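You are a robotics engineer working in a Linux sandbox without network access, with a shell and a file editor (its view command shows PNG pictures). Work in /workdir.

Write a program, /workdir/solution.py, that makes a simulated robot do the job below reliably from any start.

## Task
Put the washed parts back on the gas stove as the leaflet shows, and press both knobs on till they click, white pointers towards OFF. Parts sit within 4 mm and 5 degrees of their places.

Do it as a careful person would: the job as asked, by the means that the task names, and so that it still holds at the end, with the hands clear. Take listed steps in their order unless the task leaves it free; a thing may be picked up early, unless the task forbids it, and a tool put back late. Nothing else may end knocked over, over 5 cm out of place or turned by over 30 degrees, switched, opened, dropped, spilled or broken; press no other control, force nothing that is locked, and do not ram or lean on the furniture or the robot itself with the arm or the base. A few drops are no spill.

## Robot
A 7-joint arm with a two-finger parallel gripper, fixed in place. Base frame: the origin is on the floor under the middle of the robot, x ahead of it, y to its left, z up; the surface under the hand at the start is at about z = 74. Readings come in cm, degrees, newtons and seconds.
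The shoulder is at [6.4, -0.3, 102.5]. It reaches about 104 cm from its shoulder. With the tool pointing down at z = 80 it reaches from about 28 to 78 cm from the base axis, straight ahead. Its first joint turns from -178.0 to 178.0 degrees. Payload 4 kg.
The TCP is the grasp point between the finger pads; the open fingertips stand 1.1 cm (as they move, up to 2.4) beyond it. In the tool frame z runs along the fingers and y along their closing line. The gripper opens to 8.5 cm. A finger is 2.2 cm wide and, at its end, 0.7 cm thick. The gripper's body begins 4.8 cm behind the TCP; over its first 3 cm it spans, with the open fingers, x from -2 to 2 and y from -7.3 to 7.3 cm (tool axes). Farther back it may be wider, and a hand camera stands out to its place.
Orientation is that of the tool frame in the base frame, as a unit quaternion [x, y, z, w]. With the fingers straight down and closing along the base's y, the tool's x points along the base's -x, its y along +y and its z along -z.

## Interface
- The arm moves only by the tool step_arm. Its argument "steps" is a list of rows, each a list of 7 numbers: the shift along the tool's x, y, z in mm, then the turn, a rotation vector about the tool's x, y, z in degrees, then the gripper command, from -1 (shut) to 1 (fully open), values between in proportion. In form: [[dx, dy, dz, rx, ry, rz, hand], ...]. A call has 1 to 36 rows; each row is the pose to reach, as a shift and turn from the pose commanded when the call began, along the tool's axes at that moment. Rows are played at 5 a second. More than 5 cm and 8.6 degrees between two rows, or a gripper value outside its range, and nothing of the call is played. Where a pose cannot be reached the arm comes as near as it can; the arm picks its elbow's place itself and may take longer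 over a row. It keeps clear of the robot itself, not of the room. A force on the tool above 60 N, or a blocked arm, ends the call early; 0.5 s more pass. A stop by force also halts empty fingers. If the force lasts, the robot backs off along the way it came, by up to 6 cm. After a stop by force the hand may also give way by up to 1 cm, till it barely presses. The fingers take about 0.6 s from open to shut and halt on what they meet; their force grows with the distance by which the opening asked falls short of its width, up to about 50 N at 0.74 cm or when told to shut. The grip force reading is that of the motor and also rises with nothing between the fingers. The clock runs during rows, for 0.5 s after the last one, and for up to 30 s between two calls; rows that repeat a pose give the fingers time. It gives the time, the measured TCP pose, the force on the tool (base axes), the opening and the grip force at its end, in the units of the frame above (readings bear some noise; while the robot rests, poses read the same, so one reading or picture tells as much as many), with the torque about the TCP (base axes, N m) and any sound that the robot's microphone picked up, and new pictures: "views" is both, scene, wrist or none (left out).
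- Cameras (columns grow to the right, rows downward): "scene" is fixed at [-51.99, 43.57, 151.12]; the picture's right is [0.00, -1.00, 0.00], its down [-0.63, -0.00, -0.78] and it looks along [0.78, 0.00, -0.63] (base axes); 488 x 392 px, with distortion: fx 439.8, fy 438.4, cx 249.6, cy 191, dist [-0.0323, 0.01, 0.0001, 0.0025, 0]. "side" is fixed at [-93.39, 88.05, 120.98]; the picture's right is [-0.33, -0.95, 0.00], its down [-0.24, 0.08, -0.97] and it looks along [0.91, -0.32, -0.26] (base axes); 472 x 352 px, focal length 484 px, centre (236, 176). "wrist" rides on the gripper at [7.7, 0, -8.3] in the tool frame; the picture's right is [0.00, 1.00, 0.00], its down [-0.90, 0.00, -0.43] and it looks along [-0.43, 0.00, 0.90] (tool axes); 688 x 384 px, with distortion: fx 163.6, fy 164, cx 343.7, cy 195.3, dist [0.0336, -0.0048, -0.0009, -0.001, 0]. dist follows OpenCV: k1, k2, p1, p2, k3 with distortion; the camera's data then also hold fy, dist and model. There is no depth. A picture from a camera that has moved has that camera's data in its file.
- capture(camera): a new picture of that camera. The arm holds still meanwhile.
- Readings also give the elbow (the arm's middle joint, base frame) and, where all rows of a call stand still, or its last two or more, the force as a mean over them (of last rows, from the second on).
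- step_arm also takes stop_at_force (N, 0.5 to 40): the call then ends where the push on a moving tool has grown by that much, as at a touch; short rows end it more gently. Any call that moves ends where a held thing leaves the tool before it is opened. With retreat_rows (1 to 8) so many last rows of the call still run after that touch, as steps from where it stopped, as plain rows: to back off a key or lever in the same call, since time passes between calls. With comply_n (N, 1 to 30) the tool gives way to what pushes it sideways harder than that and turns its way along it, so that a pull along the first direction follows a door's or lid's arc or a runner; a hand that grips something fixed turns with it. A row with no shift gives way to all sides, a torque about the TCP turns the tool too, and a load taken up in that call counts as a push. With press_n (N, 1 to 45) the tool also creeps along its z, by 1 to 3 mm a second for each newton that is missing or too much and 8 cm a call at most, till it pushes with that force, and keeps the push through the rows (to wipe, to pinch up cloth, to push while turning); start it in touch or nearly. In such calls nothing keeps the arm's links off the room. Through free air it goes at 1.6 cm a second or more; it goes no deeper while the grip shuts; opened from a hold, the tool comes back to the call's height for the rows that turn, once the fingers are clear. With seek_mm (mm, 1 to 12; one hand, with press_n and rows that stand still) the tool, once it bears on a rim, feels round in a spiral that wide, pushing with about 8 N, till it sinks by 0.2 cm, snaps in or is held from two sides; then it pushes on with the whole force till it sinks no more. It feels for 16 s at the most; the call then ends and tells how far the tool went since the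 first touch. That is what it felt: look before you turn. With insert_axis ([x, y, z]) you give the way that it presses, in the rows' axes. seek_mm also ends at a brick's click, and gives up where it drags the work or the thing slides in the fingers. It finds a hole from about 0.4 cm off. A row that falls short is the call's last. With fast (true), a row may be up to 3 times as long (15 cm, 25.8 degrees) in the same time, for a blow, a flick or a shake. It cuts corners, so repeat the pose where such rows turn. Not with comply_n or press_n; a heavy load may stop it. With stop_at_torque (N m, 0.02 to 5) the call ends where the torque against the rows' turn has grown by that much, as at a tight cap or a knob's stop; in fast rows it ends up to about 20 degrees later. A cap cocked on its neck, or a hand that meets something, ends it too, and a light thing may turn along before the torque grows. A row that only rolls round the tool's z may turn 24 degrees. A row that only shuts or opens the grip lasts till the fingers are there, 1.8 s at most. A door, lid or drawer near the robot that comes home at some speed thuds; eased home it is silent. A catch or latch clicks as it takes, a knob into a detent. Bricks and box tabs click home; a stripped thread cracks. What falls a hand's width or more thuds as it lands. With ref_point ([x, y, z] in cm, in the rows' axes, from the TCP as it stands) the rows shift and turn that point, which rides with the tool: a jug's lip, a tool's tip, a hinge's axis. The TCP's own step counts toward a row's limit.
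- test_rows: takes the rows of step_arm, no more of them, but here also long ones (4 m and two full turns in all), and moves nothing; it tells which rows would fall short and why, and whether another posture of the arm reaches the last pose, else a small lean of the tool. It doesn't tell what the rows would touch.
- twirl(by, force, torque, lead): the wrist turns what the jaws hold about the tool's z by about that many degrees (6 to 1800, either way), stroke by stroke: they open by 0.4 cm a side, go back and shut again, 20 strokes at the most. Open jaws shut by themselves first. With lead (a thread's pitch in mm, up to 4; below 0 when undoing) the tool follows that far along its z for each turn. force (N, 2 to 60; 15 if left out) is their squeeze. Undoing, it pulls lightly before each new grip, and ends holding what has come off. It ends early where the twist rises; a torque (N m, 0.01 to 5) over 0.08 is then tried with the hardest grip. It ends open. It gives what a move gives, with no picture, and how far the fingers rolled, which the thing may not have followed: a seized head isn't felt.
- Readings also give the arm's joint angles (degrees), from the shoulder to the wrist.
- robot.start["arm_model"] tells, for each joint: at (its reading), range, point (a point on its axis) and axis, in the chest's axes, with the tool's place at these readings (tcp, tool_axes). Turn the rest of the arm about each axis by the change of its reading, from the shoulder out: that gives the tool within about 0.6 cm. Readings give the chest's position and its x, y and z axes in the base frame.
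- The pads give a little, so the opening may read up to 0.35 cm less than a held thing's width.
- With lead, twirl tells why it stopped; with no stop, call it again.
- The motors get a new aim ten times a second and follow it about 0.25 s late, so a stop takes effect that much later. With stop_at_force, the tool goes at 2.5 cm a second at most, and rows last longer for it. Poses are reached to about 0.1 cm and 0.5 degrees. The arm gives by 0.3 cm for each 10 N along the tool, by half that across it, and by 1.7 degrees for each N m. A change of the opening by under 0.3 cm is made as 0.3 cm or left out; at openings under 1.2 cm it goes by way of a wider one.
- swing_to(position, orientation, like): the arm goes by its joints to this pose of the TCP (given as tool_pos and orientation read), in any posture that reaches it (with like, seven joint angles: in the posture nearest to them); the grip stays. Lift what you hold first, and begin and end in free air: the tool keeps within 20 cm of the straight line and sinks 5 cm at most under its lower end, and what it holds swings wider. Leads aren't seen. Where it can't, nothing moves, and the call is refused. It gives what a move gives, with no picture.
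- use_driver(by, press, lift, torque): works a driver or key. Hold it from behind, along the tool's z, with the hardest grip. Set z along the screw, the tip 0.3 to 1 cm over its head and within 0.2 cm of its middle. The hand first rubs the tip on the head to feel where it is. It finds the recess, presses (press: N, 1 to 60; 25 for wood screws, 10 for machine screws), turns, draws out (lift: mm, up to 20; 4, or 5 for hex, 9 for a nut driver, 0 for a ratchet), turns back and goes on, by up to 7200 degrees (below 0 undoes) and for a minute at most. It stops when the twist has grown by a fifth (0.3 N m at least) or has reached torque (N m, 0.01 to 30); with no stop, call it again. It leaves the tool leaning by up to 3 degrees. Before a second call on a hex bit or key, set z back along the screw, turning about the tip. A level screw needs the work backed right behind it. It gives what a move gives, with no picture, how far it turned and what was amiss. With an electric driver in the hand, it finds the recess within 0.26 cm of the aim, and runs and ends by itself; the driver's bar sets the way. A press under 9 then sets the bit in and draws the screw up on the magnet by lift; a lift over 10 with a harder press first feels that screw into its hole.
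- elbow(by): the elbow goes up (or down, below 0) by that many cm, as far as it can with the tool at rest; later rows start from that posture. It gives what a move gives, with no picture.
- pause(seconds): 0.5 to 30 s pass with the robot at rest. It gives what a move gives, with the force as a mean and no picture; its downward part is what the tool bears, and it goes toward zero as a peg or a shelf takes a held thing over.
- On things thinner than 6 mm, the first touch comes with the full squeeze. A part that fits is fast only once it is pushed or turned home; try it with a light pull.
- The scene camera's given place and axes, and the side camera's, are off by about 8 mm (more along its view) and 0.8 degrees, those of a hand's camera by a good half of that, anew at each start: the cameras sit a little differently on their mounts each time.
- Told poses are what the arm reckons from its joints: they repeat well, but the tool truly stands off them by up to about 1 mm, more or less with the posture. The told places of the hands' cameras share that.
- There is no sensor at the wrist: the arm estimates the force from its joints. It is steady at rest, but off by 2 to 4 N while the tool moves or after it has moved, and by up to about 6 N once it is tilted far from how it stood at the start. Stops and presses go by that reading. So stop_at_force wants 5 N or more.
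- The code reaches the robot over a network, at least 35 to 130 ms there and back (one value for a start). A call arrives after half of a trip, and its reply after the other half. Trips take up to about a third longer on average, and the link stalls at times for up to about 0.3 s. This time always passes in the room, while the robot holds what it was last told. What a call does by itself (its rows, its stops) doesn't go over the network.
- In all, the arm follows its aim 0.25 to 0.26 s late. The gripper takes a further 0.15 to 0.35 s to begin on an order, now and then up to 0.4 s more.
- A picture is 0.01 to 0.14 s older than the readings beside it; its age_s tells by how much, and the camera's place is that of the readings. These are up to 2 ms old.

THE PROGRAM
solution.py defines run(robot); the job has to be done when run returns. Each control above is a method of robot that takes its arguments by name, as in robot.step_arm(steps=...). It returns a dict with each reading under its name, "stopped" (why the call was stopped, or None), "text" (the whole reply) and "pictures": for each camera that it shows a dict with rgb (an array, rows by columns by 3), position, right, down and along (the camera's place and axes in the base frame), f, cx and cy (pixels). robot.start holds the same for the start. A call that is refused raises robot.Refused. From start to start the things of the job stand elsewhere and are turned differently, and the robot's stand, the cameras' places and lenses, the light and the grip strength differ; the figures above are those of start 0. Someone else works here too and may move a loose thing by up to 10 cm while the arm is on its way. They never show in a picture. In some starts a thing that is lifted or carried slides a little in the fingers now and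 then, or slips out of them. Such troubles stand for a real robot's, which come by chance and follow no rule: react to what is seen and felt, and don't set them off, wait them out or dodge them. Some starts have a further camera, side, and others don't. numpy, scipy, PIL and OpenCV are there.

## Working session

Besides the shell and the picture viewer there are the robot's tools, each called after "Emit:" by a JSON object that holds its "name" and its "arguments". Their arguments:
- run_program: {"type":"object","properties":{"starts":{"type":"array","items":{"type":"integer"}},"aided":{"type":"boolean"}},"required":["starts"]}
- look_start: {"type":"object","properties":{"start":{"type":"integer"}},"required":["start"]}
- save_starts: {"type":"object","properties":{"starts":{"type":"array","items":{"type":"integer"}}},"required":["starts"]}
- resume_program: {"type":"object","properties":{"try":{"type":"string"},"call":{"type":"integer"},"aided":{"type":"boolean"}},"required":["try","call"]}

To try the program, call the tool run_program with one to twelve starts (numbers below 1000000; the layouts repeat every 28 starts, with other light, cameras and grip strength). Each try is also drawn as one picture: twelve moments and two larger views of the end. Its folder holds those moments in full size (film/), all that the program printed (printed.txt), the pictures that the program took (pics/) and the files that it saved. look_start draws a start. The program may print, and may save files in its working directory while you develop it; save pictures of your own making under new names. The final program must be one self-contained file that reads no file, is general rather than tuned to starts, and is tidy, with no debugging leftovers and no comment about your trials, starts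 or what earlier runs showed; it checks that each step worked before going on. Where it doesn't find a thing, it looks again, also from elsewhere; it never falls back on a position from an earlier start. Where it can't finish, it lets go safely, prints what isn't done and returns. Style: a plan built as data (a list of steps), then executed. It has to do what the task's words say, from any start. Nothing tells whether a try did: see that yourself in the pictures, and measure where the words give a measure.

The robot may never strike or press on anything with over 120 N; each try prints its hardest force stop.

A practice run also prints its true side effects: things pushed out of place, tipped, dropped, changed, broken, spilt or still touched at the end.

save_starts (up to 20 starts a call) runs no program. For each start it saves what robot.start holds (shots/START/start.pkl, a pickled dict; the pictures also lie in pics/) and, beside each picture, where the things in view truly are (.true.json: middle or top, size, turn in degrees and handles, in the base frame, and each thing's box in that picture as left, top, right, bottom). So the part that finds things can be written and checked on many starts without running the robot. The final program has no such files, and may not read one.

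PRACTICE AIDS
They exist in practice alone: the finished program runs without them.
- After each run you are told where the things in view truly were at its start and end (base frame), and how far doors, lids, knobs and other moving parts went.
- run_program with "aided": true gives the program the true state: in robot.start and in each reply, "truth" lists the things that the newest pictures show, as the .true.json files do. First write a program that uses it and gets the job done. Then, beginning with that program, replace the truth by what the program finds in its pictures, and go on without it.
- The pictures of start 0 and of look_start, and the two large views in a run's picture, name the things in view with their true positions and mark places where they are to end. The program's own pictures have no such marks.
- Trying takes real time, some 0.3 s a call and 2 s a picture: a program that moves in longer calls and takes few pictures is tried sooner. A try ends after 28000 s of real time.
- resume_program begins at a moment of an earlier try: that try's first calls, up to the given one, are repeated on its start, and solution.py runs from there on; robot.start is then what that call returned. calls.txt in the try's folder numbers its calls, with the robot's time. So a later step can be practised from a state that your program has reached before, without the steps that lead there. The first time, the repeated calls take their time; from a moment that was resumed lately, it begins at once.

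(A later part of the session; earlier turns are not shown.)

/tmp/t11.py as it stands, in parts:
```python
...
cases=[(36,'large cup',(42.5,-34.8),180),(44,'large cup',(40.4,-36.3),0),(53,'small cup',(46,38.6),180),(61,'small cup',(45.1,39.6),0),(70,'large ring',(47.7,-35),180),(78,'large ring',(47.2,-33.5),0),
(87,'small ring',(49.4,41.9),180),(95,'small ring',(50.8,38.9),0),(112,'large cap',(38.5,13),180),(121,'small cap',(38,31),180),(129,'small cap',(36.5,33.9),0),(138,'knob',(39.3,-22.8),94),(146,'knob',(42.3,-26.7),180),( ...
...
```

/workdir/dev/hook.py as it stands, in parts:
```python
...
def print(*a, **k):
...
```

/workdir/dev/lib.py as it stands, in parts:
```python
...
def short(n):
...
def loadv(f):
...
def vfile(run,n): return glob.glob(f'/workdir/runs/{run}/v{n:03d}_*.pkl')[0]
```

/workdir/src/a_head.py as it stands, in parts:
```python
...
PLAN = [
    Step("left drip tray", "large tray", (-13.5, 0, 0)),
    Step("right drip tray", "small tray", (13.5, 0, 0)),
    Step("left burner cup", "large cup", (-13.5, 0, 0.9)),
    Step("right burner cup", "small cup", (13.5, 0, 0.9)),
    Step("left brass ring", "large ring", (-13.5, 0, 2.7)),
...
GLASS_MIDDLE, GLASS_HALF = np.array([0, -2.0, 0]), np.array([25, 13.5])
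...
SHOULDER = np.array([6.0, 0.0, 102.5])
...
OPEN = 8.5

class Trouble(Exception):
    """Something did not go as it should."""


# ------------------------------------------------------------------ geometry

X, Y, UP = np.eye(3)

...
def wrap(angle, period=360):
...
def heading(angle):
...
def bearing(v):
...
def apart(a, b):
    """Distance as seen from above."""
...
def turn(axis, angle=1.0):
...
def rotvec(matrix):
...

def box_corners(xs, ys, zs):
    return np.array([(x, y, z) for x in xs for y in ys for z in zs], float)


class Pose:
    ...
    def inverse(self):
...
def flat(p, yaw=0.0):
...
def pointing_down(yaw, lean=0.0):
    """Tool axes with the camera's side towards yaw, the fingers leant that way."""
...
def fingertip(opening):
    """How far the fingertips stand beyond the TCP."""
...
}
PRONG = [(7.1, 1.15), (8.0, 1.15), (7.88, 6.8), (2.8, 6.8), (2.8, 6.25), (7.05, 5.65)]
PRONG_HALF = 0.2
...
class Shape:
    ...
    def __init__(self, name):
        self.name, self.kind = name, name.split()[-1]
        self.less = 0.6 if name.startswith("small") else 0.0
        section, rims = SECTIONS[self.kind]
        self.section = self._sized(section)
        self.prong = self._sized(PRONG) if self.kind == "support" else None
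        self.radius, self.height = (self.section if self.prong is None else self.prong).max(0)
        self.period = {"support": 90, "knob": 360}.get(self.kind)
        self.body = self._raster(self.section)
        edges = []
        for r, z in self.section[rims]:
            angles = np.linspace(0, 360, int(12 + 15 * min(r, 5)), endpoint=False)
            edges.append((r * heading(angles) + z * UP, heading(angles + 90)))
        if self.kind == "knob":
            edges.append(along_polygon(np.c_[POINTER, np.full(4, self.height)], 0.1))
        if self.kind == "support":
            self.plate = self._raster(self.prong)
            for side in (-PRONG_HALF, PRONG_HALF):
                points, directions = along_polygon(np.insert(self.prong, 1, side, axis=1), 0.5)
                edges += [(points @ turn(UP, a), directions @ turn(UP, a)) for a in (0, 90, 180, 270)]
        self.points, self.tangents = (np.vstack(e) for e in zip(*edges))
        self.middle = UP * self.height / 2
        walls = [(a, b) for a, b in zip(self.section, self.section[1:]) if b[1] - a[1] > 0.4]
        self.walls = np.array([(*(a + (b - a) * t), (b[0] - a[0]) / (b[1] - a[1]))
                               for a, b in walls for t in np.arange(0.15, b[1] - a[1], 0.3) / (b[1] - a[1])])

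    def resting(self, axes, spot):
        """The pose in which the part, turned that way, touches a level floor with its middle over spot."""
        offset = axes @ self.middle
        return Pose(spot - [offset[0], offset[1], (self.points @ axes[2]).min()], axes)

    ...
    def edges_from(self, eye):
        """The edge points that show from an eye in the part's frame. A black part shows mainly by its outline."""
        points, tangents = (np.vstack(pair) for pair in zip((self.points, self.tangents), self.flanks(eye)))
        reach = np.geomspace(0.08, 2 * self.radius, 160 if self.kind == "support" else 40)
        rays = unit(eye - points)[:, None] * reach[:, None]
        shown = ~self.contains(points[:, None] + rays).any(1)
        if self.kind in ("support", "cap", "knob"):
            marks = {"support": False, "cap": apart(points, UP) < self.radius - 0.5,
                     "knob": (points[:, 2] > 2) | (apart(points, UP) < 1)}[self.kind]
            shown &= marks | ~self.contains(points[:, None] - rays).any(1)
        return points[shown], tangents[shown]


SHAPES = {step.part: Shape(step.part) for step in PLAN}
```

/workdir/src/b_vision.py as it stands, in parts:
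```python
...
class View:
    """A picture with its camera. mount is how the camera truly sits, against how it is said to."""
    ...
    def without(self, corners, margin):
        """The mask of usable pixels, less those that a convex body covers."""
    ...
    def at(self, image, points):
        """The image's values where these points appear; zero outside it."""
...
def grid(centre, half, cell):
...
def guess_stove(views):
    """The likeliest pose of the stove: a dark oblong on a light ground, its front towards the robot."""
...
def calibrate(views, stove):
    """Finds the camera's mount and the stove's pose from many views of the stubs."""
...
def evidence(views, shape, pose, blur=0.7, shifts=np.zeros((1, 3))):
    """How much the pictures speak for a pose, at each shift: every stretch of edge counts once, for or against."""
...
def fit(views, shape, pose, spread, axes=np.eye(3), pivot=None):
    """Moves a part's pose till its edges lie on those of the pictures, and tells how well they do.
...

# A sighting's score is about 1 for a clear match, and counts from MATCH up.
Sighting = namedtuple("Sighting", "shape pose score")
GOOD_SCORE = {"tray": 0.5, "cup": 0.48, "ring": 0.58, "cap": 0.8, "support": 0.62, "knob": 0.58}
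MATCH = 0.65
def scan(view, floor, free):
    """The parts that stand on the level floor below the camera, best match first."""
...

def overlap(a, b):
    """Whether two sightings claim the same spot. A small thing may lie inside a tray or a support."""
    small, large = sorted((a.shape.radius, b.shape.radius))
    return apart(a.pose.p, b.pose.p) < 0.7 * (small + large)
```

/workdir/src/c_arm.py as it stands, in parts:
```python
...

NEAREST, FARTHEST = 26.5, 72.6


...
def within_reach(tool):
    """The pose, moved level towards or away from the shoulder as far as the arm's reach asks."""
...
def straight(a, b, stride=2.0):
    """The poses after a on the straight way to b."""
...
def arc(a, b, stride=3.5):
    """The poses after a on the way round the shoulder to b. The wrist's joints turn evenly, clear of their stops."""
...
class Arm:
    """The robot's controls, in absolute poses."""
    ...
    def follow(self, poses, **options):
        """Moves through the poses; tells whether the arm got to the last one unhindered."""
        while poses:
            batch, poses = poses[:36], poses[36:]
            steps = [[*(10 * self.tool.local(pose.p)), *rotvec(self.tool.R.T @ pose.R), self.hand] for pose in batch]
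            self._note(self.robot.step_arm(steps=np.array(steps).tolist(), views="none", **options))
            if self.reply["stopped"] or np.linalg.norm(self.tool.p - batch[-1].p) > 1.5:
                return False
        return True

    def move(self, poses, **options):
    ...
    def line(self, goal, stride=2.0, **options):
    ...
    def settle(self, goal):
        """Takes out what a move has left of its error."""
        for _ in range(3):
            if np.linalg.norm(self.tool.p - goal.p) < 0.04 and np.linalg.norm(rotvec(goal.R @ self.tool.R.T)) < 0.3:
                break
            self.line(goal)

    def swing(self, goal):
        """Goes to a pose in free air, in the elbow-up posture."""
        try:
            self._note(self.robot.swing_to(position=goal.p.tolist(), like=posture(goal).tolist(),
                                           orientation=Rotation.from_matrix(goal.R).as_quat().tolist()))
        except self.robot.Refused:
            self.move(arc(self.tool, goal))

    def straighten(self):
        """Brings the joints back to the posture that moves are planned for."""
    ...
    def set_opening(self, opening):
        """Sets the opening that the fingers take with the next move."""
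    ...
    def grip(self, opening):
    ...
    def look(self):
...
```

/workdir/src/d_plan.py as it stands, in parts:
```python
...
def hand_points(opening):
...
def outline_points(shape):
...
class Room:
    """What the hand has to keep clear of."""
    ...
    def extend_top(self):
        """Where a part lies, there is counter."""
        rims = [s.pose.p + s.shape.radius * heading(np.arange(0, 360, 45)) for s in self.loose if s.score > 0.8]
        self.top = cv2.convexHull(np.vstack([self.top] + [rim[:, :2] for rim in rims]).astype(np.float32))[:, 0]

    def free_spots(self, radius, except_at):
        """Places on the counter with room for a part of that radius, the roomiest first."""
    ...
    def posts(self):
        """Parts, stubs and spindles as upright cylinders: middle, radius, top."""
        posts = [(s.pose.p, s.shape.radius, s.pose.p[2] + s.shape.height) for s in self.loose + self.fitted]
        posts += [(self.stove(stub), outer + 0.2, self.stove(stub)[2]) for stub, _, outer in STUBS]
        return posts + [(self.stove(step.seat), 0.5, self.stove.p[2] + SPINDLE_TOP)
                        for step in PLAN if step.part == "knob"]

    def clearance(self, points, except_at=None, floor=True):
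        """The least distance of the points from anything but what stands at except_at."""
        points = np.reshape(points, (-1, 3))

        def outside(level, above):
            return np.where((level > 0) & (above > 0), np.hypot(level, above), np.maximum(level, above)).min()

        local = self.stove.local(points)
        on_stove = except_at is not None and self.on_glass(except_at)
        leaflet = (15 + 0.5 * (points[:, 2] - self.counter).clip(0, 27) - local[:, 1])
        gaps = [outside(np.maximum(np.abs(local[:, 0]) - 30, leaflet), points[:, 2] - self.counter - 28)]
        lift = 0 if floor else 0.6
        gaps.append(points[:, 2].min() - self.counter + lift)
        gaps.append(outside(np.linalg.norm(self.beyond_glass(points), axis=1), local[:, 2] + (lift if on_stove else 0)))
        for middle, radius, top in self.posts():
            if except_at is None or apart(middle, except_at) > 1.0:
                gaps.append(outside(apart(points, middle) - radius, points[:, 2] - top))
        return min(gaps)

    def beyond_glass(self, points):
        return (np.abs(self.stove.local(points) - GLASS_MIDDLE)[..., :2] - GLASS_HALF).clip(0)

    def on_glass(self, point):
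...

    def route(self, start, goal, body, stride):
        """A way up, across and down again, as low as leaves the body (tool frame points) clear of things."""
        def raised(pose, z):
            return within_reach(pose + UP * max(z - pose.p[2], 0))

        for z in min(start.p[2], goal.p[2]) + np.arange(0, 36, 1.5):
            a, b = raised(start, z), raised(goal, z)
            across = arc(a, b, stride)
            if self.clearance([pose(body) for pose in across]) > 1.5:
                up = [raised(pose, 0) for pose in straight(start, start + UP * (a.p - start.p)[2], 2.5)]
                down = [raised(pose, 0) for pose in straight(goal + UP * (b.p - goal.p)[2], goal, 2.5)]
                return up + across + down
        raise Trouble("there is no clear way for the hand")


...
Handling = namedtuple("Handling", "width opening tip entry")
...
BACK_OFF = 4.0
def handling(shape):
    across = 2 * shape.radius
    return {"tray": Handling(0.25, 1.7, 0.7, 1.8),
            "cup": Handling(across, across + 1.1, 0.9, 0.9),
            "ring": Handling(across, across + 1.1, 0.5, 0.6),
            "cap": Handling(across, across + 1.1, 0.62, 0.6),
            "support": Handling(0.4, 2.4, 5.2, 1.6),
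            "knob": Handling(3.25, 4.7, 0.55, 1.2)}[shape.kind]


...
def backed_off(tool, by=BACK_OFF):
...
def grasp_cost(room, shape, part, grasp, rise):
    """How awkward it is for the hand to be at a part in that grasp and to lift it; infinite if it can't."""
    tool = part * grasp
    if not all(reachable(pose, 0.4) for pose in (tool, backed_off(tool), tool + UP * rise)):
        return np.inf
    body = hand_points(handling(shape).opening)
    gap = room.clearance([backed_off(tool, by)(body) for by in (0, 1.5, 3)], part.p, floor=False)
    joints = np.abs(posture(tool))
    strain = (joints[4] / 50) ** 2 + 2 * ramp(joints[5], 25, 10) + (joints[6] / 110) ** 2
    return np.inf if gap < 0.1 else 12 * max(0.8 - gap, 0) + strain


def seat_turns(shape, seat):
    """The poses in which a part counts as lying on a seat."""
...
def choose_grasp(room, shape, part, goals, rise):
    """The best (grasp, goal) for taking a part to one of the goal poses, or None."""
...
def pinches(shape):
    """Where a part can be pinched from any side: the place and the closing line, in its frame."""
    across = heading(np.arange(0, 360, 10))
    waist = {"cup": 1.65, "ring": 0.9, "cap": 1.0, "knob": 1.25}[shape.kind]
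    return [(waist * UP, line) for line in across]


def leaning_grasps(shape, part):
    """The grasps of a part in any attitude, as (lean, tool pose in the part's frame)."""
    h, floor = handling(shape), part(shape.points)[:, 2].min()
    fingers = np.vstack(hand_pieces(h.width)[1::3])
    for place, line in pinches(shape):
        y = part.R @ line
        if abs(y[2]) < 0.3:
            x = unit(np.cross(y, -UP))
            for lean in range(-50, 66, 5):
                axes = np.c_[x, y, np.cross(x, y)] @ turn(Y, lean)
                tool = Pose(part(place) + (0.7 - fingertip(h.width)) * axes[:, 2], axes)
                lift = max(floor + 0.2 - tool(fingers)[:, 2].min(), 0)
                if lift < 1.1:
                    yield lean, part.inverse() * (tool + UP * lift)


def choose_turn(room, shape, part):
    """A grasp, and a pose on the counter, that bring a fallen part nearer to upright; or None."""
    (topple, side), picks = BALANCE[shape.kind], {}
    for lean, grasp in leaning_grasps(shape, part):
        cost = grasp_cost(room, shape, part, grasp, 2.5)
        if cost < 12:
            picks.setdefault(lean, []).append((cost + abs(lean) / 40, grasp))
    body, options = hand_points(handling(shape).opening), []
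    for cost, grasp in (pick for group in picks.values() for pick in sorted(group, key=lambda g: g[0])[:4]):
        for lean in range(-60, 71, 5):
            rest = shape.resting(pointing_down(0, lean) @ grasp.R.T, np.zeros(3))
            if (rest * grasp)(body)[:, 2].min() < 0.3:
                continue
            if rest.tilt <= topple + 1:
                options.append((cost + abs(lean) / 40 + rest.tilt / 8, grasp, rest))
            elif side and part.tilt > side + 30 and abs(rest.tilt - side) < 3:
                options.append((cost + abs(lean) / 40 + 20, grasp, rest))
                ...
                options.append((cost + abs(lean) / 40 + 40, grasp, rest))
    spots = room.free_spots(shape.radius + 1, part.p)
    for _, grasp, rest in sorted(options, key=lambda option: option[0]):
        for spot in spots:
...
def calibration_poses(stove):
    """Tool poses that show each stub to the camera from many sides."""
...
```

View /workdir/pics/a.png

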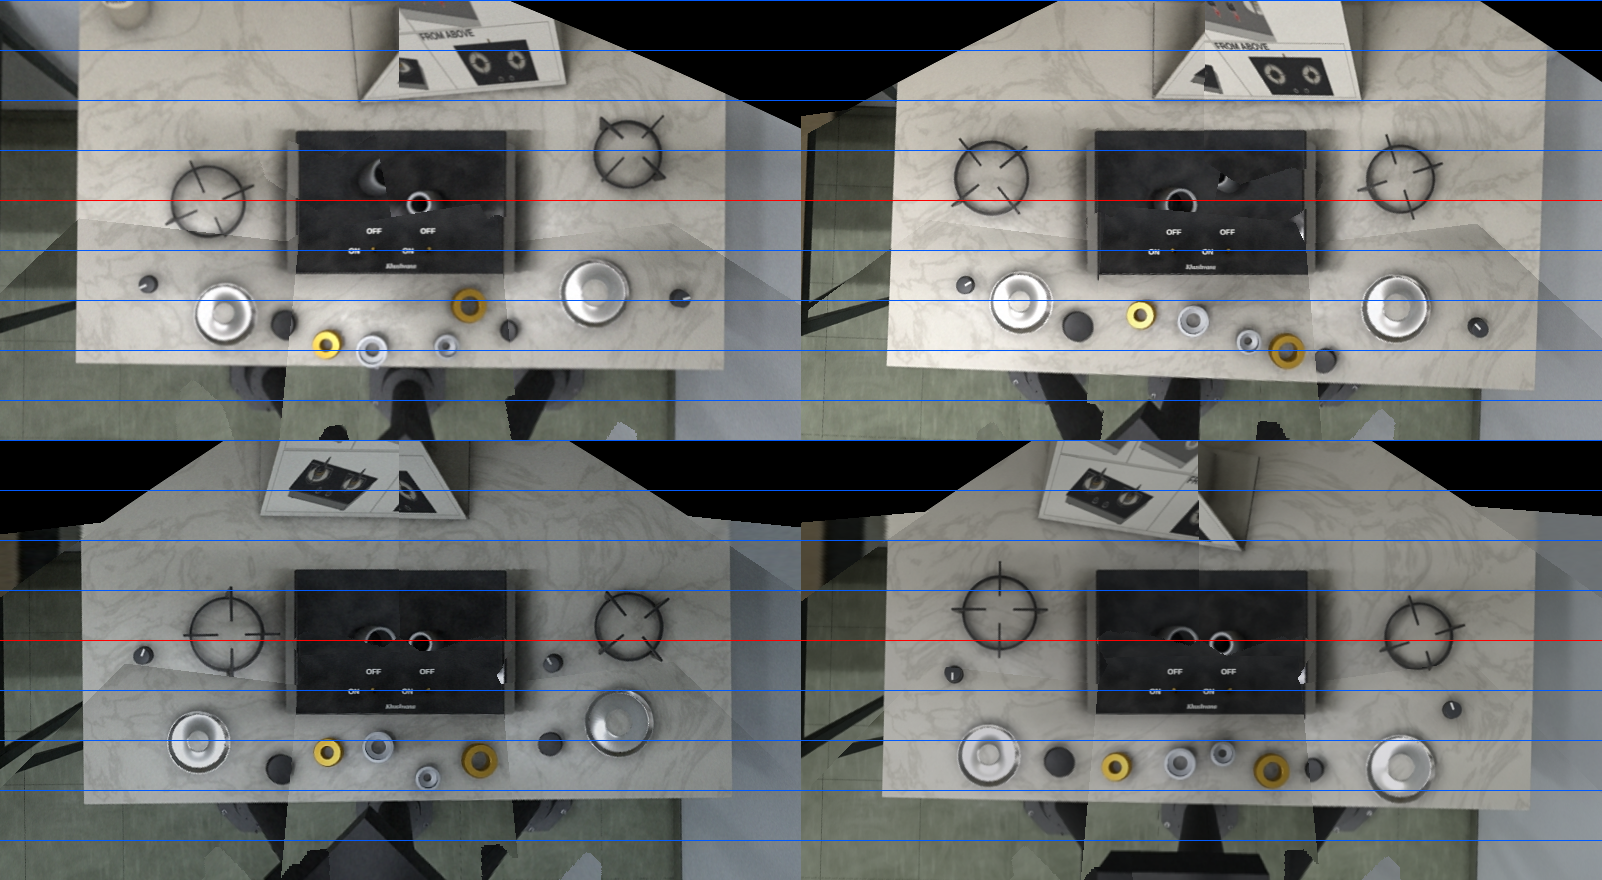

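```bash
cd /workdir; python3 - <<'E'
p='src/a_head.py'; s=open(p).read()
s=s.replace('''class Trouble(Exception):
    """Something did not go as it should."""
''','''class Trouble(Exception):
    """Something did not go as it should."""


class Dropped(Trouble):
    """The part has slipped out of the fingers."""
''')
s=s.replace('''def box_corners(''','''def angle_between(a, b):
    return np.linalg.norm(rotvec(a @ b.T))


def box_corners(''')
s=s.replace('''PRONG = [(7.1''','''COLOURS = {"tray": "steel", "cup": "steel", "ring": "brass", "cap": "black", "support": "black", "knob": "black"}
PRONG = [(7.1''')
s=s.replace('''        if self.kind in ("support", "cap", "knob"):
            marks''','''        if COLOURS[self.kind] == "black":
            marks''')
s=s.replace('''        self.middle = UP * self.height / 2
''','''        self.middle = UP * self.height / 2
        self.core = (np.argwhere(self.body)[::97, ::-1] - (0, 5)) * self.CELL
        self.core = self.core[:, :1] * heading(137.5 * np.arange(len(self.core))) + self.core[:, 1:] * UP
''')
s=s.replace('''    def resting(self, axes, spot):''','''    def lowest(self, pose):
        return pose(self.points)[:, 2].min()

    def resting(self, axes, spot):''')
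open(p,'w').write(s)

p='src/b_vision.py'; s=open(p).read()
s=s.replace('''# A sighting's score is about 1 for a clear match, and counts from MATCH up.
Sighting = namedtuple("Sighting", "shape pose score")
''','''class Sighting:
    """A part where it was seen, with the upright cylinder that holds it. The score is about 1 for a clear match."""

    def __init__(self, shape, pose, score=1.0):
        self.shape, self.pose, self.score = shape, pose, score
        self.middle, points = pose(shape.middle), pose(shape.points)
        self.radius, self.top = apart(points, self.middle).max(), points[:, 2].max()


''')
a=s.index('def overlap(')
s=s[:a]+'''def overlap(a, b):
    """Whether two sightings claim the same spot."""
    return apart(a.middle, b.middle) < 0.7 * (a.radius + b.radius)


ATTITUDES = [turn(UP, 360 * k / count) @ turn(Y, tilt)
             for tilt, count in ((0, 1), (180, 1), (25, 6), (50, 10), (72, 12), (95, 12), (125, 8), (155, 5))
             for k in range(count)]


def sweep(views, shape, spot, half, cell):
    """For each attitude, the evidence and the likeliest pose of a part that lies so on a level floor near spot."""
    shifts, found = grid(np.zeros(3), half, cell).reshape(-1, 3), []
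    for axes in ATTITUDES:
        pose = shape.resting(axes, spot)
        totals = evidence(views, shape, pose, 1.2, shifts)
        found.append((totals.max(), pose + shifts[totals.argmax()]))
    return found


def ranked(options):
    """The things of (merit, thing) pairs, best first."""
    return [thing for _, thing in sorted(options, key=lambda option: -option[0])]


def has_colour(views, shape, pose):
    """Whether the pictures show the part's own colour there."""
    samples = [view.at(view.rgb, pose(shape.core))[view.at(view.free, pose(shape.core)) > 0.5]
               / np.percentile(view.grey, 90) for view in views]
    red, green, blue = np.median(np.vstack(samples), 0) if sum(map(len, samples)) else np.zeros(3)
    if red - blue > 0.22 * (red + blue):
        return COLOURS[shape.kind] == "brass"
    return {"black": 0 < green < 0.5, "steel": green > 0.3, "brass": False}[COLOURS[shape.kind]]


def refine(views, shape, pose):
    """The exact pose of a part that lies roughly so, turned any way about its own axis, and its score."""
    if shape.period:
        spins = [pose * flat((0, 0, 0), angle) for angle in range(0, shape.period, 6)]
        pose = max(spins, key=lambda spun: evidence(views, shape, spun, 1.2)[0])
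    tilt = min(8, 25 / shape.radius)
    return fit(views, shape, pose, (0.2, 0.2, 0.2, tilt, tilt, 2 if shape.period else 0), pose.R)


def identify(views, shape, floor):
    """The pose of a part that lies, any way up, on or a little over a point of the floor; or None."""
    guesses = [guess for z in range(6) for guess in sweep(views, shape, floor + z * UP, 1.6, 0.2)]
    fits = [refine(views, shape, pose) for pose in [pose for _, pose in guesses[:2]] + ranked(guesses)[:6]]
    fits = [pose for pose, score in fits if score > 0.33 and shape.lowest(pose) > floor[2] - 0.3]
    if not fits:
        return None
    pose = max(fits, key=lambda option: evidence(views, shape, option)[0])
    if min(pose.tilt, 180 - pose.tilt) < 6 and shape.lowest(pose) < floor[2] + 0.3:
        level = turn(UP, pose.yaw) @ turn(X, 180 * round(pose.tilt / 180))
        pose = shape.resting(level, np.array([*pose(shape.middle)[:2], floor[2]]))
    return pose if has_colour(views, shape, pose) else None
'''
open(p,'w').write(s)

p='src/c_arm.py'; s=open(p).read()
s=s.replace('''            if self.reply["stopped"] or np''','''            if "left the tool" in (self.reply["stopped"] or ""):
                raise Dropped("it slipped out of the fingers")
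            if self.reply["stopped"] or np''')
s=s.replace("np.linalg.norm(rotvec(goal.R @ self.tool.R.T)) < 0.3","angle_between(goal.R, self.tool.R) < 0.3")
s=s.replace('''    def swing(self, goal):''','''    def feel(self, goal, stride, force):
        """Goes slowly towards a pose; tells whether it got there without touching anything."""
        return self.follow(straight(self.tool, goal, stride) + [goal], stop_at_force=force)

    def press(self, force, **options):
        """Pushes straight down with that force, then eases off to a light touch."""
        self.follow([self.tool] * 8, press_n=force, insert_axis=(-UP @ self.tool.R).tolist(), **options)
        self.follow([self.tool + UP * GIVE * max(self.reply["force"][2] - 6, 0)] * 2)

    def swing(self, goal):''')
s=s.replace("NEAREST, FARTHEST = 26.5, 72.6\n","NEAREST, FARTHEST = 26.5, 72.6  # from the shoulder to the wrist\nGIVE = 0.03  # how far the arm yields for each newton\n")
open(p,'w').write(s)

p='src/d_plan.py'; s=open(p).read()
s=s.replace('''s.pose.p + s.shape.radius * heading(np.arange(0, 360, 45)) for s''','''s.middle + s.radius * heading(np.arange(0, 360, 45)) for s''')
s=s.replace('''        posts = [(s.pose.p, s.shape.radius, s.pose.p[2] + s.shape.height) for s in self.loose + self.fitted]''','''        posts = [(s.middle, s.radius, s.top) for s in self.loose + self.fitted]''')
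a=s.index('    def clearance('); b=s.index('    def beyond_glass')
s=s[:a]+'''    def clearance(self, points, except_at=None):
        """The least distance of the points from anything.

        What stands at except_at is left out, and the floor under it may be skimmed."""
        points = np.reshape(points, (-1, 3))

        def outside(level, above):
            return np.where((level > 0) & (above > 0), np.hypot(level, above), np.maximum(level, above)).min()

        local, height = self.stove.local(points), points[:, 2] - self.counter
        leaflet = np.maximum(np.abs(local[:, 0]) - 30, 15 + 0.5 * height.clip(0, 27) - local[:, 1])
        gaps = [height.min(), outside(np.linalg.norm(self.beyond_glass(points), axis=1), local[:, 2]),
                outside(leaflet, height - 28)]
        if except_at is not None:
            gaps[self.on_glass(except_at)] *= 4
        for middle, radius, top in self.posts():
            if except_at is None or apart(middle, except_at) > 1.0:
                gaps.append(outside(apart(points, middle) - radius, points[:, 2] - top))
        return min(gaps)

'''+s[b:]
s=s.replace('''    def route(self''','''    def floor_under(self, point):
        return np.array([*point[:2], self.stove.p[2] if self.on_glass(point) else self.counter])

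    def resting_places(self, centre, half):
        """Points 6 cm apart on whatever a part may have fallen on: the counter, the glass or a burner."""
        places = []
        for spot in grid(centre, half, 6).reshape(-1, 3):
            levels = {self.floor_under(spot + 3 * heading(angle))[2] for angle in range(0, 360, 45)}
            burner = [s.top for s in self.fitted if s.shape.kind in ("cup", "ring") and apart(s.middle, spot) < 6]
            places += [np.array([*spot[:2], z]) for z in [*levels, *sorted(burner)[-1:]]]
        return places

    def accounts_for(self, point):
        """Whether a known part has its middle there."""
        return any(apart(s.middle, point) < 1.0 and abs(s.middle[2] - point[2]) < 0.8 for s in self.loose + self.fitted)

    def forget(self, point):
        self.loose = [s for s in self.loose if np.linalg.norm(s.middle - point) > 1.0]

    def viewpoint(self, target, height, lean=0):
        """A tool pose with the camera that high over a point, or as much higher as keeps the hand clear."""
        for more in range(0, 30, 2):
            tool = viewpoint(target, height + more, lean)
            if self.clearance(tool(hand_points(OPEN))) > 2:
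                return tool
        raise Trouble("there is no room for the hand over a place that has to be looked at")

    def route(self''')
s=s.replace("Handling(0.25, 1.7, 0.7, 1.8)","Handling(0.45, 1.7, 0.7, 1.8)")
s=s.replace("for by in (0, 1.5, 3)], part.p, floor=False)","for by in (0, 1.5, 3)], part(shape.middle))")
s=s.replace('''    across = heading(np.arange(0, 360, 10))
    waist = {"cup": 1.65, "ring": 0.9, "cap": 1.0, "knob": 1.25}[shape.kind]
    return [(waist * UP, line) for line in across]
''','''    waist = {"cup": 1.65, "ring": 0.9, "cap": 1.0, "knob": 1.25}.get(shape.kind)
    return [(waist * UP, line) for line in heading(np.arange(0, 360, 10))] if waist else []
''')
s=s.replace("h, floor = handling(shape), part(shape.points)[:, 2].min()","h, floor = handling(shape), shape.lowest(part)")
s=s.replace('''            if (rest * grasp)(body)[:, 2].min() < 0.3:
                continue
''','''            if (rest * grasp)(body)[:, 2].min() < 0.3:
                continue
            rest += 2.0 * (rest.R[:, 2] * (X + Y))  # it will fall towards its underside
''')
s=s.replace("room.free_spots(shape.radius + 1, part.p)","room.free_spots(shape.radius + 1, part(shape.middle))")
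open(p,'w').write(s)
E
cat > src/e_job.py <<'E'
# ------------------------------------------------------------------- the job

# The places, in the stove's frame, from over which the counter is surveyed.
SURVEY = [(-40, 2, 0), (-42, -14, 0), (0, -18, 0), (42, -14, 0), (40, 2, 0)]
ATTEMPTS = 12


def seated(shape, pose, goal):
    """Whether a measured pose lies on its seat."""
    off = goal.inverse() * pose
    return (np.hypot(*off.p[:2]) < 0.4 and abs(off.p[2]) < 0.35 and off.tilt < 5
            and (not shape.period or abs(wrap(off.yaw, shape.period)) < 4))


class Job:
    def __init__(self, robot):
        self.arm, self.start = Arm(robot), robot.start["pictures"]
        self.room = None
        self.shape = None   # the part that is being worked on
        self.held = None    # its pose in the tool's frame, while it is held
        self.origin = None  # the pose from which it was taken
        self.astray = None  # where it was let go or touched, so that it may now lie any way up

    # Getting about and looking

    def travel(self, goal):
        arm = self.arm
        body = hand_points(max(arm.opening, (arm.hand + 1) * OPEN / 2))
        if self.held is not None:
            body = np.vstack([body, self.held(outline_points(self.shape))])
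        arm.move(self.room.route(arm.tool, goal, body, 3.5 if self.held is None else 2.0))

    def look_from(self, point, height, lean=0):
        self.travel(self.room.viewpoint(point, height, lean))
        self.arm.straighten()
        return self.arm.look()

    def look_round(self, point, height):
        """Three pictures of a place, from its left, from behind it and from its right."""
        angle = bearing(point - SHOULDER)
        return [self.look_from(point + share * height * heading(angle + side), height)
                for side, share in ((90, 0.45), (0, 0.3), (-90, 0.45))]

    def find_stove(self):
        arm = self.arm
        stove = guess_stove([View(self.start["scene"]), View(self.start["wrist"], tool=arm.tool)])
        angle = bearing(stove.p - SHOULDER)
        arm.swing(Pose(SHOULDER + 46 * heading(angle), pointing_down(angle)))
        for height in (30, 38, 24):
            arm.move(arc(arm.tool, viewpoint(stove(GLASS_MIDDLE - 5 * Y), height)))
            stove, views = guess_stove([arm.look()]), []
            for pose in calibration_poses(stove):
                arm.move(arc(arm.tool, pose))
                views.append(arm.look())
            try:
                arm.mount, stove = calibrate(views, stove)
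                self.room = Room(stove)
                return
            except Trouble:
                continue
        raise Trouble("the stove was not found")

    def inspect(self, point, height, lean=0):
        """Looks at the counter from over a point, and brings the list of loose parts up to date."""
        room = self.room
        view = self.look_from(np.array([*point[:2], room.counter]), height, lean)
        free = view.without(room.stove(GLASS_MIDDLE + box_corners((-25, 25), (-13.5, 13.5), (0, -7))), 1)
        found = scan(view, room.counter, free)

        def outdated(old):
            plain = view.at(free, old.pose(outline_points(old.shape))).mean() > 0.9
            return ((plain and apart(old.middle, view.camera.p) < 0.7 * height)
                    or any(overlap(old, new) and new.score > old.score - 0.15 for new in found))

        kept = [old for old in room.loose if not outdated(old)]
        room.loose = kept + [new for new in found if not any(overlap(old, new) for old in kept)]
        return found

    def survey(self):
        for place in SURVEY:
            self.inspect(self.room.stove(place), 36, 15 if place[1] > 0 else 0)
        self.room.extend_top()

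    def find_standing(self, seat):
        """The pose of the part from a fresh close look where it was last seen, or None."""
        room, shape = self.room, self.shape
        for _ in range(3):
            known = [s for s in room.loose if s.shape is shape]
            if not known:
                break
            old = min(known, key=lambda s: apart(s.middle, seat.p) / 100 - min(s.score, 0.85))
            for new in self.inspect(old.middle, 18 + 1.5 * shape.radius):
                if new.shape is shape and apart(new.middle, old.middle) < 3:
                    return new.pose
            room.forget(old.middle)
        return None

    def search(self):
        """The pose of the part, wherever and however it lies."""
        room, shape = self.room, self.shape
        first = [] if self.astray is None else [self.astray]
        for point in first + list(room.stove(SURVEY + [GLASS_MIDDLE])):
            views = self.look_round(room.floor_under(point), 24 + shape.radius)
            guesses = ranked(max(sweep(views, shape, spot, 3, 0.3), key=lambda guess: guess[0])
                             for spot in room.resting_places(point, 18))
            spots = [pose(shape.middle) for pose in guesses if has_colour(views, shape, pose)]
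            for spot in [spot for spot in spots if not room.accounts_for(spot)][:2]:
                floor = room.floor_under(spot)
                pose = identify(self.look_round(floor, 15 + shape.radius), shape, floor)
                if pose is not None and not room.accounts_for(pose(shape.middle)):
                    room.loose.append(Sighting(shape, pose))
                    return pose
        return None

    def locate(self, seat):
        pose = None
        if self.astray is None:
            pose = self.find_standing(seat)
            if pose is None:
                self.survey()
                pose = self.find_standing(seat)
        return pose or self.search()

    # Handling a part

    def tool_for(self, pose):
        """The tool pose that puts the held part there."""
        return pose * self.held.inverse()

    def take(self, part, grasp):
        """Grasps the part and lifts it a little."""
        arm, shape, h = self.arm, self.shape, handling(self.shape)
        middle = part(shape.middle)
        arm.set_opening(h.opening)
        self.travel(backed_off(part * grasp))
        spin = 2 if shape.period and part.tilt < 10 else 0
        part, score = fit([arm.look()], shape, part, (0.2, 0.2, 0, 0, 0, spin))
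        if score < MATCH * GOOD_SCORE[shape.kind] and self.astray is None:
            raise Trouble("it is no longer where it was seen")
        self.room.forget(middle)
        self.astray = middle
        if score < 0.25:
            raise Trouble("it is no longer where it was seen")
        arm.settle(backed_off(part * grasp))
        if not arm.feel(part * grasp, 0.5, 9):
            arm.line(backed_off(arm.tool))
            raise Trouble("the fingers met something on their way down")
        arm.settle(part * grasp)
        arm.grip(0)
        if not max(h.width - 0.45, h.width / 2) < arm.opening < h.width + 0.45:
            self.release(max(h.opening, arm.opening + 1))
            raise Trouble("the fingers did not close on it")
        self.held, self.origin = arm.tool.inverse() * part, part
        arm.line(arm.tool + 2.5 * UP)
        self.measure_held()

    def measure_held(self, least=1.0):
        """Looks at how the part sits in the fingers, and takes note if it has slid by more than the least."""
        arm, shape = self.arm, self.shape
        if arm.opening < handling(shape).width / 2:
            raise Dropped("the fingers are empty")
        before, pivot = arm.tool * self.held, arm.tool(UP * (fingertip(arm.opening) - 0.5))
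        spread = (0.15, 0.05, 0.15, 2, 3, 1) if shape.kind == "tray" else (0.15, 0.02, 0.15, 0.3, 3, 0.3)
        pose, score = fit([arm.look()], shape, before, spread, arm.tool.R, pivot)
        if max(np.linalg.norm(pose.p - before.p) / 0.22, angle_between(pose.R, before.R) / 4) > least:
            self.held = arm.tool.inverse() * pose

    def release(self, opening, back_off=BACK_OFF):
        arm = self.arm
        self.astray = arm.tool.p if self.held is None else (arm.tool * self.held)(self.shape.middle)
        self.held = None
        arm.grip(opening)
        arm.line(within_reach(backed_off(arm.tool, back_off)))

    def set_down(self, goal):
        """Stands the held part on the counter, and leaves it room to settle."""
        self.travel(self.tool_for(goal + 1.5 * UP))
        self.arm.feel(self.tool_for(goal + -0.6 * UP), 0.15, 6)
        h = handling(self.shape)
        self.release(h.opening if goal.tilt < 10 else h.width + 3, 6)

    def insert(self, goal):
        """Lowers the held part onto its seat; where it meets the rim, it feels round for the hole."""
        arm, h = self.arm, handling(self.shape)

        def is_in():
            return (arm.tool * self.held).p[2] - goal.p[2] < 0.55 * min(h.entry, 1.0)

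        self.travel(self.tool_for(goal + UP * (h.entry + 1.0)))
        for least in (1.0, 0.0, 0.0):
            self.measure_held(least)
            arm.settle(self.tool_for(goal + UP * (h.entry + 0.4)))
            arm.feel(self.tool_for(goal + -0.6 * UP), 0.15, 7)
            if not is_in() and least == 0:
                arm.press(10, seek_mm=4)
            if is_in():
                return
            arm.line(self.tool_for(goal + UP * (h.entry + 1.0)))
        raise Trouble("it does not go onto its seat")

    def click_on(self):
        """Presses the held knob, harder each time, till it clicks."""
        for force in (18, 30, 45):
            if "snap" not in self.arm.heard:
                self.arm.press(force)
        if "snap" not in self.arm.heard:
            raise Trouble("it does not click")

    def check(self, goal):
        """Looks from three sides whether the part lies on its seat."""
        shape = self.shape
        self.room.fitted.append(Sighting(shape, goal))
        views = self.look_round(goal.p, 16)
        pose, score = fit(views, shape, goal, (0.15, 0.15, 0.15, 2, 2, 2 if shape.period else 0))
        if score < 0.25 or not seated(shape, pose, goal):
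            self.room.fitted.pop()
            raise Trouble("it does not lie on its seat")
        self.astray = None

    def attempt(self, part, seat):
        """Brings the part onto its seat, or else only nearer to upright; tells which."""
        room, shape = self.room, self.shape
        rise = 7 if shape.kind == "support" else 3.5
        choice = choose_grasp(room, shape, part, seat_turns(shape, seat), rise) if part.tilt < 45 else None
        if choice is None:
            choice = choose_turn(room, shape, part)
            if choice is None:
                raise Trouble("it lies where the fingers cannot get at it")
            self.take(part, choice[0])
            self.set_down(choice[1])
            return False
        self.take(part, choice[0])
        self.arm.heard = ""
        self.insert(choice[1])
        if shape.kind == "knob":
            self.click_on()
        self.release(handling(shape).opening)
        self.check(choice[1])
        return True

    def empty_hand(self):
        """After a mishap, puts back what is still held; failing that, lowers it by feel where it is."""
        arm = self.arm
        for way in (lambda: self.set_down(self.origin), self.lower_here):
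            if self.held is not None:
                try:
                    way()
                except Dropped:
                    self.let_fall()
                except (Trouble, arm.robot.Refused):
                    continue

    def lower_here(self):
        self.arm.feel(self.arm.tool + UP * (self.room.counter - self.arm.tool.p[2]), 0.4, 6)
        self.release(handling(self.shape).opening)

    def let_fall(self):
        """Notes where a part has slipped out, and lifts the hand clear of it."""
        arm = self.arm
        self.astray, self.held = (arm.tool * self.held)(self.shape.middle), None
        arm.grip(handling(self.shape).opening)
        arm.line(within_reach(arm.tool + UP * (2 * self.shape.radius + 2)))

    def do(self, step):
        self.shape, seat = SHAPES[step.part], self.room.stove * flat(step.seat, 90)
        for _ in range(ATTEMPTS):
            try:
                part = self.locate(seat)
                if part is None:
                    raise LookupError
                if self.attempt(part, seat):
                    return
            except LookupError:
                raise Trouble(f"the {step.title} was not found") from None
            except Dropped as trouble:
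                print(f"{step.title}: {trouble}")
                self.let_fall()
            except (Trouble, self.arm.robot.Refused) as trouble:
                print(f"{step.title}: {trouble}")
                self.empty_hand()
            if self.astray is not None:
                self.room.forget(part(self.shape.middle))
        raise Trouble(f"the {step.title} could not be fitted")

    def withdraw(self):
        if self.room is not None:
            self.travel(self.room.viewpoint(self.room.stove(GLASS_MIDDLE - 10 * Y), 32))


def run(robot):
    job, steps = Job(robot), list(PLAN)
    try:
        job.find_stove()
        job.survey()
        while steps:
            job.do(steps[0])
            steps.pop(0)
        print("All parts are back on the stove.")
    except (Trouble, robot.Refused) as trouble:
        print(f"Stopped: {trouble}. Not done: {', '.join(step.title for step in steps)}.")
    try:
        job.withdraw()
    except (Trouble, robot.Refused) as trouble:
        print(f"The hand could not be drawn back: {trouble}.")
E
cat > /tmp/t14.py <<'E'
exec(open('/workdir/dev/lib.py').read())
exec(open('/tmp/t11.py').read().split('cases=')[1].split('if __name__')[0].join(['cases=','']))
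for n,name,xy,tilt in cases[int(sys.argv[1])::2]:
    vs=[loadv(vfile('011_start4',n+k)) for k in range(1,4)]; c=np.array([*xy,74.0])+({36:[-1.8,-2,0],121:[-.8,1.7,0]}.get(n,[0,0,0]))
    out=[]
    for nm in dict.fromkeys([name,'large cup','small cup','small ring','small cap','large cap','knob']):
        sh=SHAPES[nm]; t=time.time(); p=identify(vs,sh,c+[.5,-.4,0])
        if p: out.append((nm,round(p.tilt),round(fit(vs,sh,p,(.02,.02,0,0,0,0))[1],2),round(evidence(vs,sh,p)[0]),round(sh.lowest(p)-74,1),round(time.time()-t)))
    print(name,tilt,out,flush=True)
E
export OMP_NUM_THREADS=1; (python3 /tmp/t14.py 0 > /tmp/o0 2>&1 &  python3 /tmp/t14.py 1 > /tmp/o1 2>&1; wait); cat /tmp/o0 /tmp/o1
```

```text
large cup 180 [('large cup', 180, 0.48, 49, np.float64(0.0), 5), ('small cap', 148, 0.34, 9, np.float64(0.5), 2), ('large cap', 173, 0.39, 24, np.float64(0.4), 2)]
small cup 180 [('small cup', 180, 0.43, 26, np.float64(0.0), 4)]
large ring 180 [('large ring', 180, 0.54, 75, np.float64(0.0), 6), ('small cap', 27, 0.48, 18, np.float64(1.1), 2), ('knob', 163, 0.43, 17, np.float64(-0.2), 4)]
small ring 180 [('small ring', 180, 0.54, 57, np.float64(0.0), 5)]
large cap 180 [('large cap', 180, 0.51, 47, np.float64(0.0), 3), ('small cap', 27, 0.45, 15, np.float64(-0.1), 2)]
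small cap 0 [('small cap', 0, 0.79, 41, np.float64(0.0), 2)]
knob 180 [('knob', 180, 0.66, 31, np.float64(0.0), 4), ('small cap', 23, 0.36, 8, np.float64(0.2), 2)]
knob 0 [('knob', 0, 0.64, 33, np.float64(0.0), 4), ('small cap', 47, 0.36, 8, np.float64(0.1), 2)]
large cup 0 [('large cup', 0, 0.53, 72, np.float64(0.0), 5), ('small cap', 5, 0.57, 26, np.float64(1.1), 2), ('large cap', 17, 0.46, 21, np.float64(0.4), 2), ('knob', 165, 0.34, 10, np.float64(0.4), 3)]
small cup 0 [('small cup', 0, 0.5, 47, np.float64(0.0), 4), ('small cap', 4, 0.46, 17, np.float64(1.1), 2), ('knob', 180, 0.38, 11, np.float64(0.0), 4)]
large ring 0 [('large ring', 0, 0.62, 82, np.float64(0.0), 6), ('small ring', 0, 0.34, 12, np.float64(0.0), 4), ('small cap', 35, 0.36, 9, np.float64(0.9), 2), ('knob', 172, 0.44, 16, np.float64(-0.2), 4)]
small ring 0 [('small ring', 0, 0.6, 59, np.float64(0.0), 5)]
small cap 180 [('small cap', 180, 0.52, 40, np.float64(0.0), 2)]
knob 94 [('knob', 93, 0.55, 17, np.float64(-0.1), 4)]
knob 94 [('knob', 92, 0.58, 22, np.float64(-0.1), 4)]
```

```bash
cd /workdir; cat > /tmp/t15.py <<'E'
exec(open('/workdir/dev/lib.py').read())
from collections import defaultdict
R=defaultdict(list)
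for r in sorted(glob.glob('runs/009*'))+['runs/011_start4']:
    for f in sorted(glob.glob(r+'/v*'))[15::2]:
        v=loadv(f)
        for t in v.d['truth'] or []:
            nm=short(t['name'])
            if nm in SHAPES and t.get('tilt') in (0,180) and apart(np.array(t['centre']),v.camera.p)<0.6*(v.camera.p[2]-t['centre'][2]):
                sh=SHAPES[nm]; pose=Pose(np.zeros(3),turn(X,t['tilt'])); pose=pose+(np.array(t['centre'])-pose(sh.middle))
                m=v.at(v.free,pose(sh.core))>.5
                if m.mean()>.7:
                    c=v.at(v.rgb,pose(sh.core))[m]/np.percentile(v.grey,90); g=c[:,1]
                    R[sh.kind,t['centre'][2]>81].append((np.median(g),np.percentile(g,75),np.median((c[:,0]-c[:,2])/(c[:,0]+c[:,2]))))
for k in sorted(R):
    a=np.array(R[k]); print(k,len(a),len(SHAPES['knob' if k[0]=='knob' else 'small '+k[0]].core),[np.percentile(a[:,i],[0,5,50,95,100]) for i in range(3)])
E
python3 /tmp/t15.py
```

```text
('cap', False) 36 70 [array([0.19, 0.2 , 0.27, 0.42, 0.44]), array([0.21, 0.22, 0.3 , 0.45, 0.46]), array([-0.07, -0.06, -0.02,  0.01,  0.01])]
('cap', True) 21 70 [array([0.19, 0.19, 0.26, 0.42, 0.44]), array([0.2 , 0.22, 0.29, 0.46, 0.47]), array([-0.06, -0.06, -0.01,  0.01,  0.01])]
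('cup', False) 47 48 [array([0.56, 0.59, 0.8 , 1.01, 1.04]), array([0.65, 0.66, 0.91, 1.11, 1.13]), array([-0.07, -0.06, -0.03, -0.01, -0.  ])]
('cup', True) 38 48 [array([0.17, 0.18, 0.29, 0.82, 0.88]), array([0.2 , 0.23, 0.35, 0.98, 1.01]), array([-0.07, -0.06, -0.01,  0.54,  0.55])]
('knob', False) 53 81 [array([0.21, 0.26, 0.38, 0.58, 0.61]), array([0.28, 0.29, 0.43, 0.65, 0.67]), array([nan, nan, nan, nan, nan])]
('knob', True) 14 81 [array([0.25, 0.26, 0.36, 0.61, 0.61]), array([0.3 , 0.31, 0.39, 0.65, 0.65]), array([-0.08, -0.07, -0.03,  0.  ,  0.  ])]
('ring', False) 54 48 [array([0.4 , 0.46, 0.64, 1.19, 1.28]), array([0.49, 0.53, 0.81, 1.29, 1.38]), array([0.22, 0.37, 0.56, 0.61, 0.62])]
('ring', True) 32 48 [array([0.18, 0.19, 0.25, 0.86, 0.93]), array([0.21, 0.23, 0.33, 1.03, 1.08]), array([-0.05, -0.05, -0.  ,  0.55,  0.56])]
('support', False) 72 11 [array([0.22, 0.23, 0.28, 0.36, 0.41]), array([0.25, 0.26, 0.31, 0.43, 0.45]), array([-0.05, -0.04,  0.03,  0.06,  0.06])]
('support', True) 12 11 [array([0.2 , 0.21, 0.24, 0.41, 0.47]), array([0.23, 0.25, 0.33, 0.58, 0.61]), array([-0.06, -0.05,  0.  ,  0.02,  0.03])]
('tray', False) 11 29 [array([0.75, 0.75, 0.82, 1.2 , 1.32]), array([1.04, 1.04, 1.13, 1.39, 1.4 ]), array([-0.02, -0.01,  0.01,  0.03,  0.03])]
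('tray', True) 48 29 [array([0.27, 0.37, 0.53, 0.81, 0.88]), array([0.48, 0.53, 0.71, 1.06, 1.13]), array([-0.03, -0.02,  0.01,  0.04,  0.11])]/tmp/t15.py:14: RuntimeWarning: invalid value encountered in divide
  R[sh.kind,t['centre'][2]>81].append((np.median(g),np.percentile(g,75),np.median((c[:,0]-c[:,2])/(c[:,0]+c[:,2]))))
```

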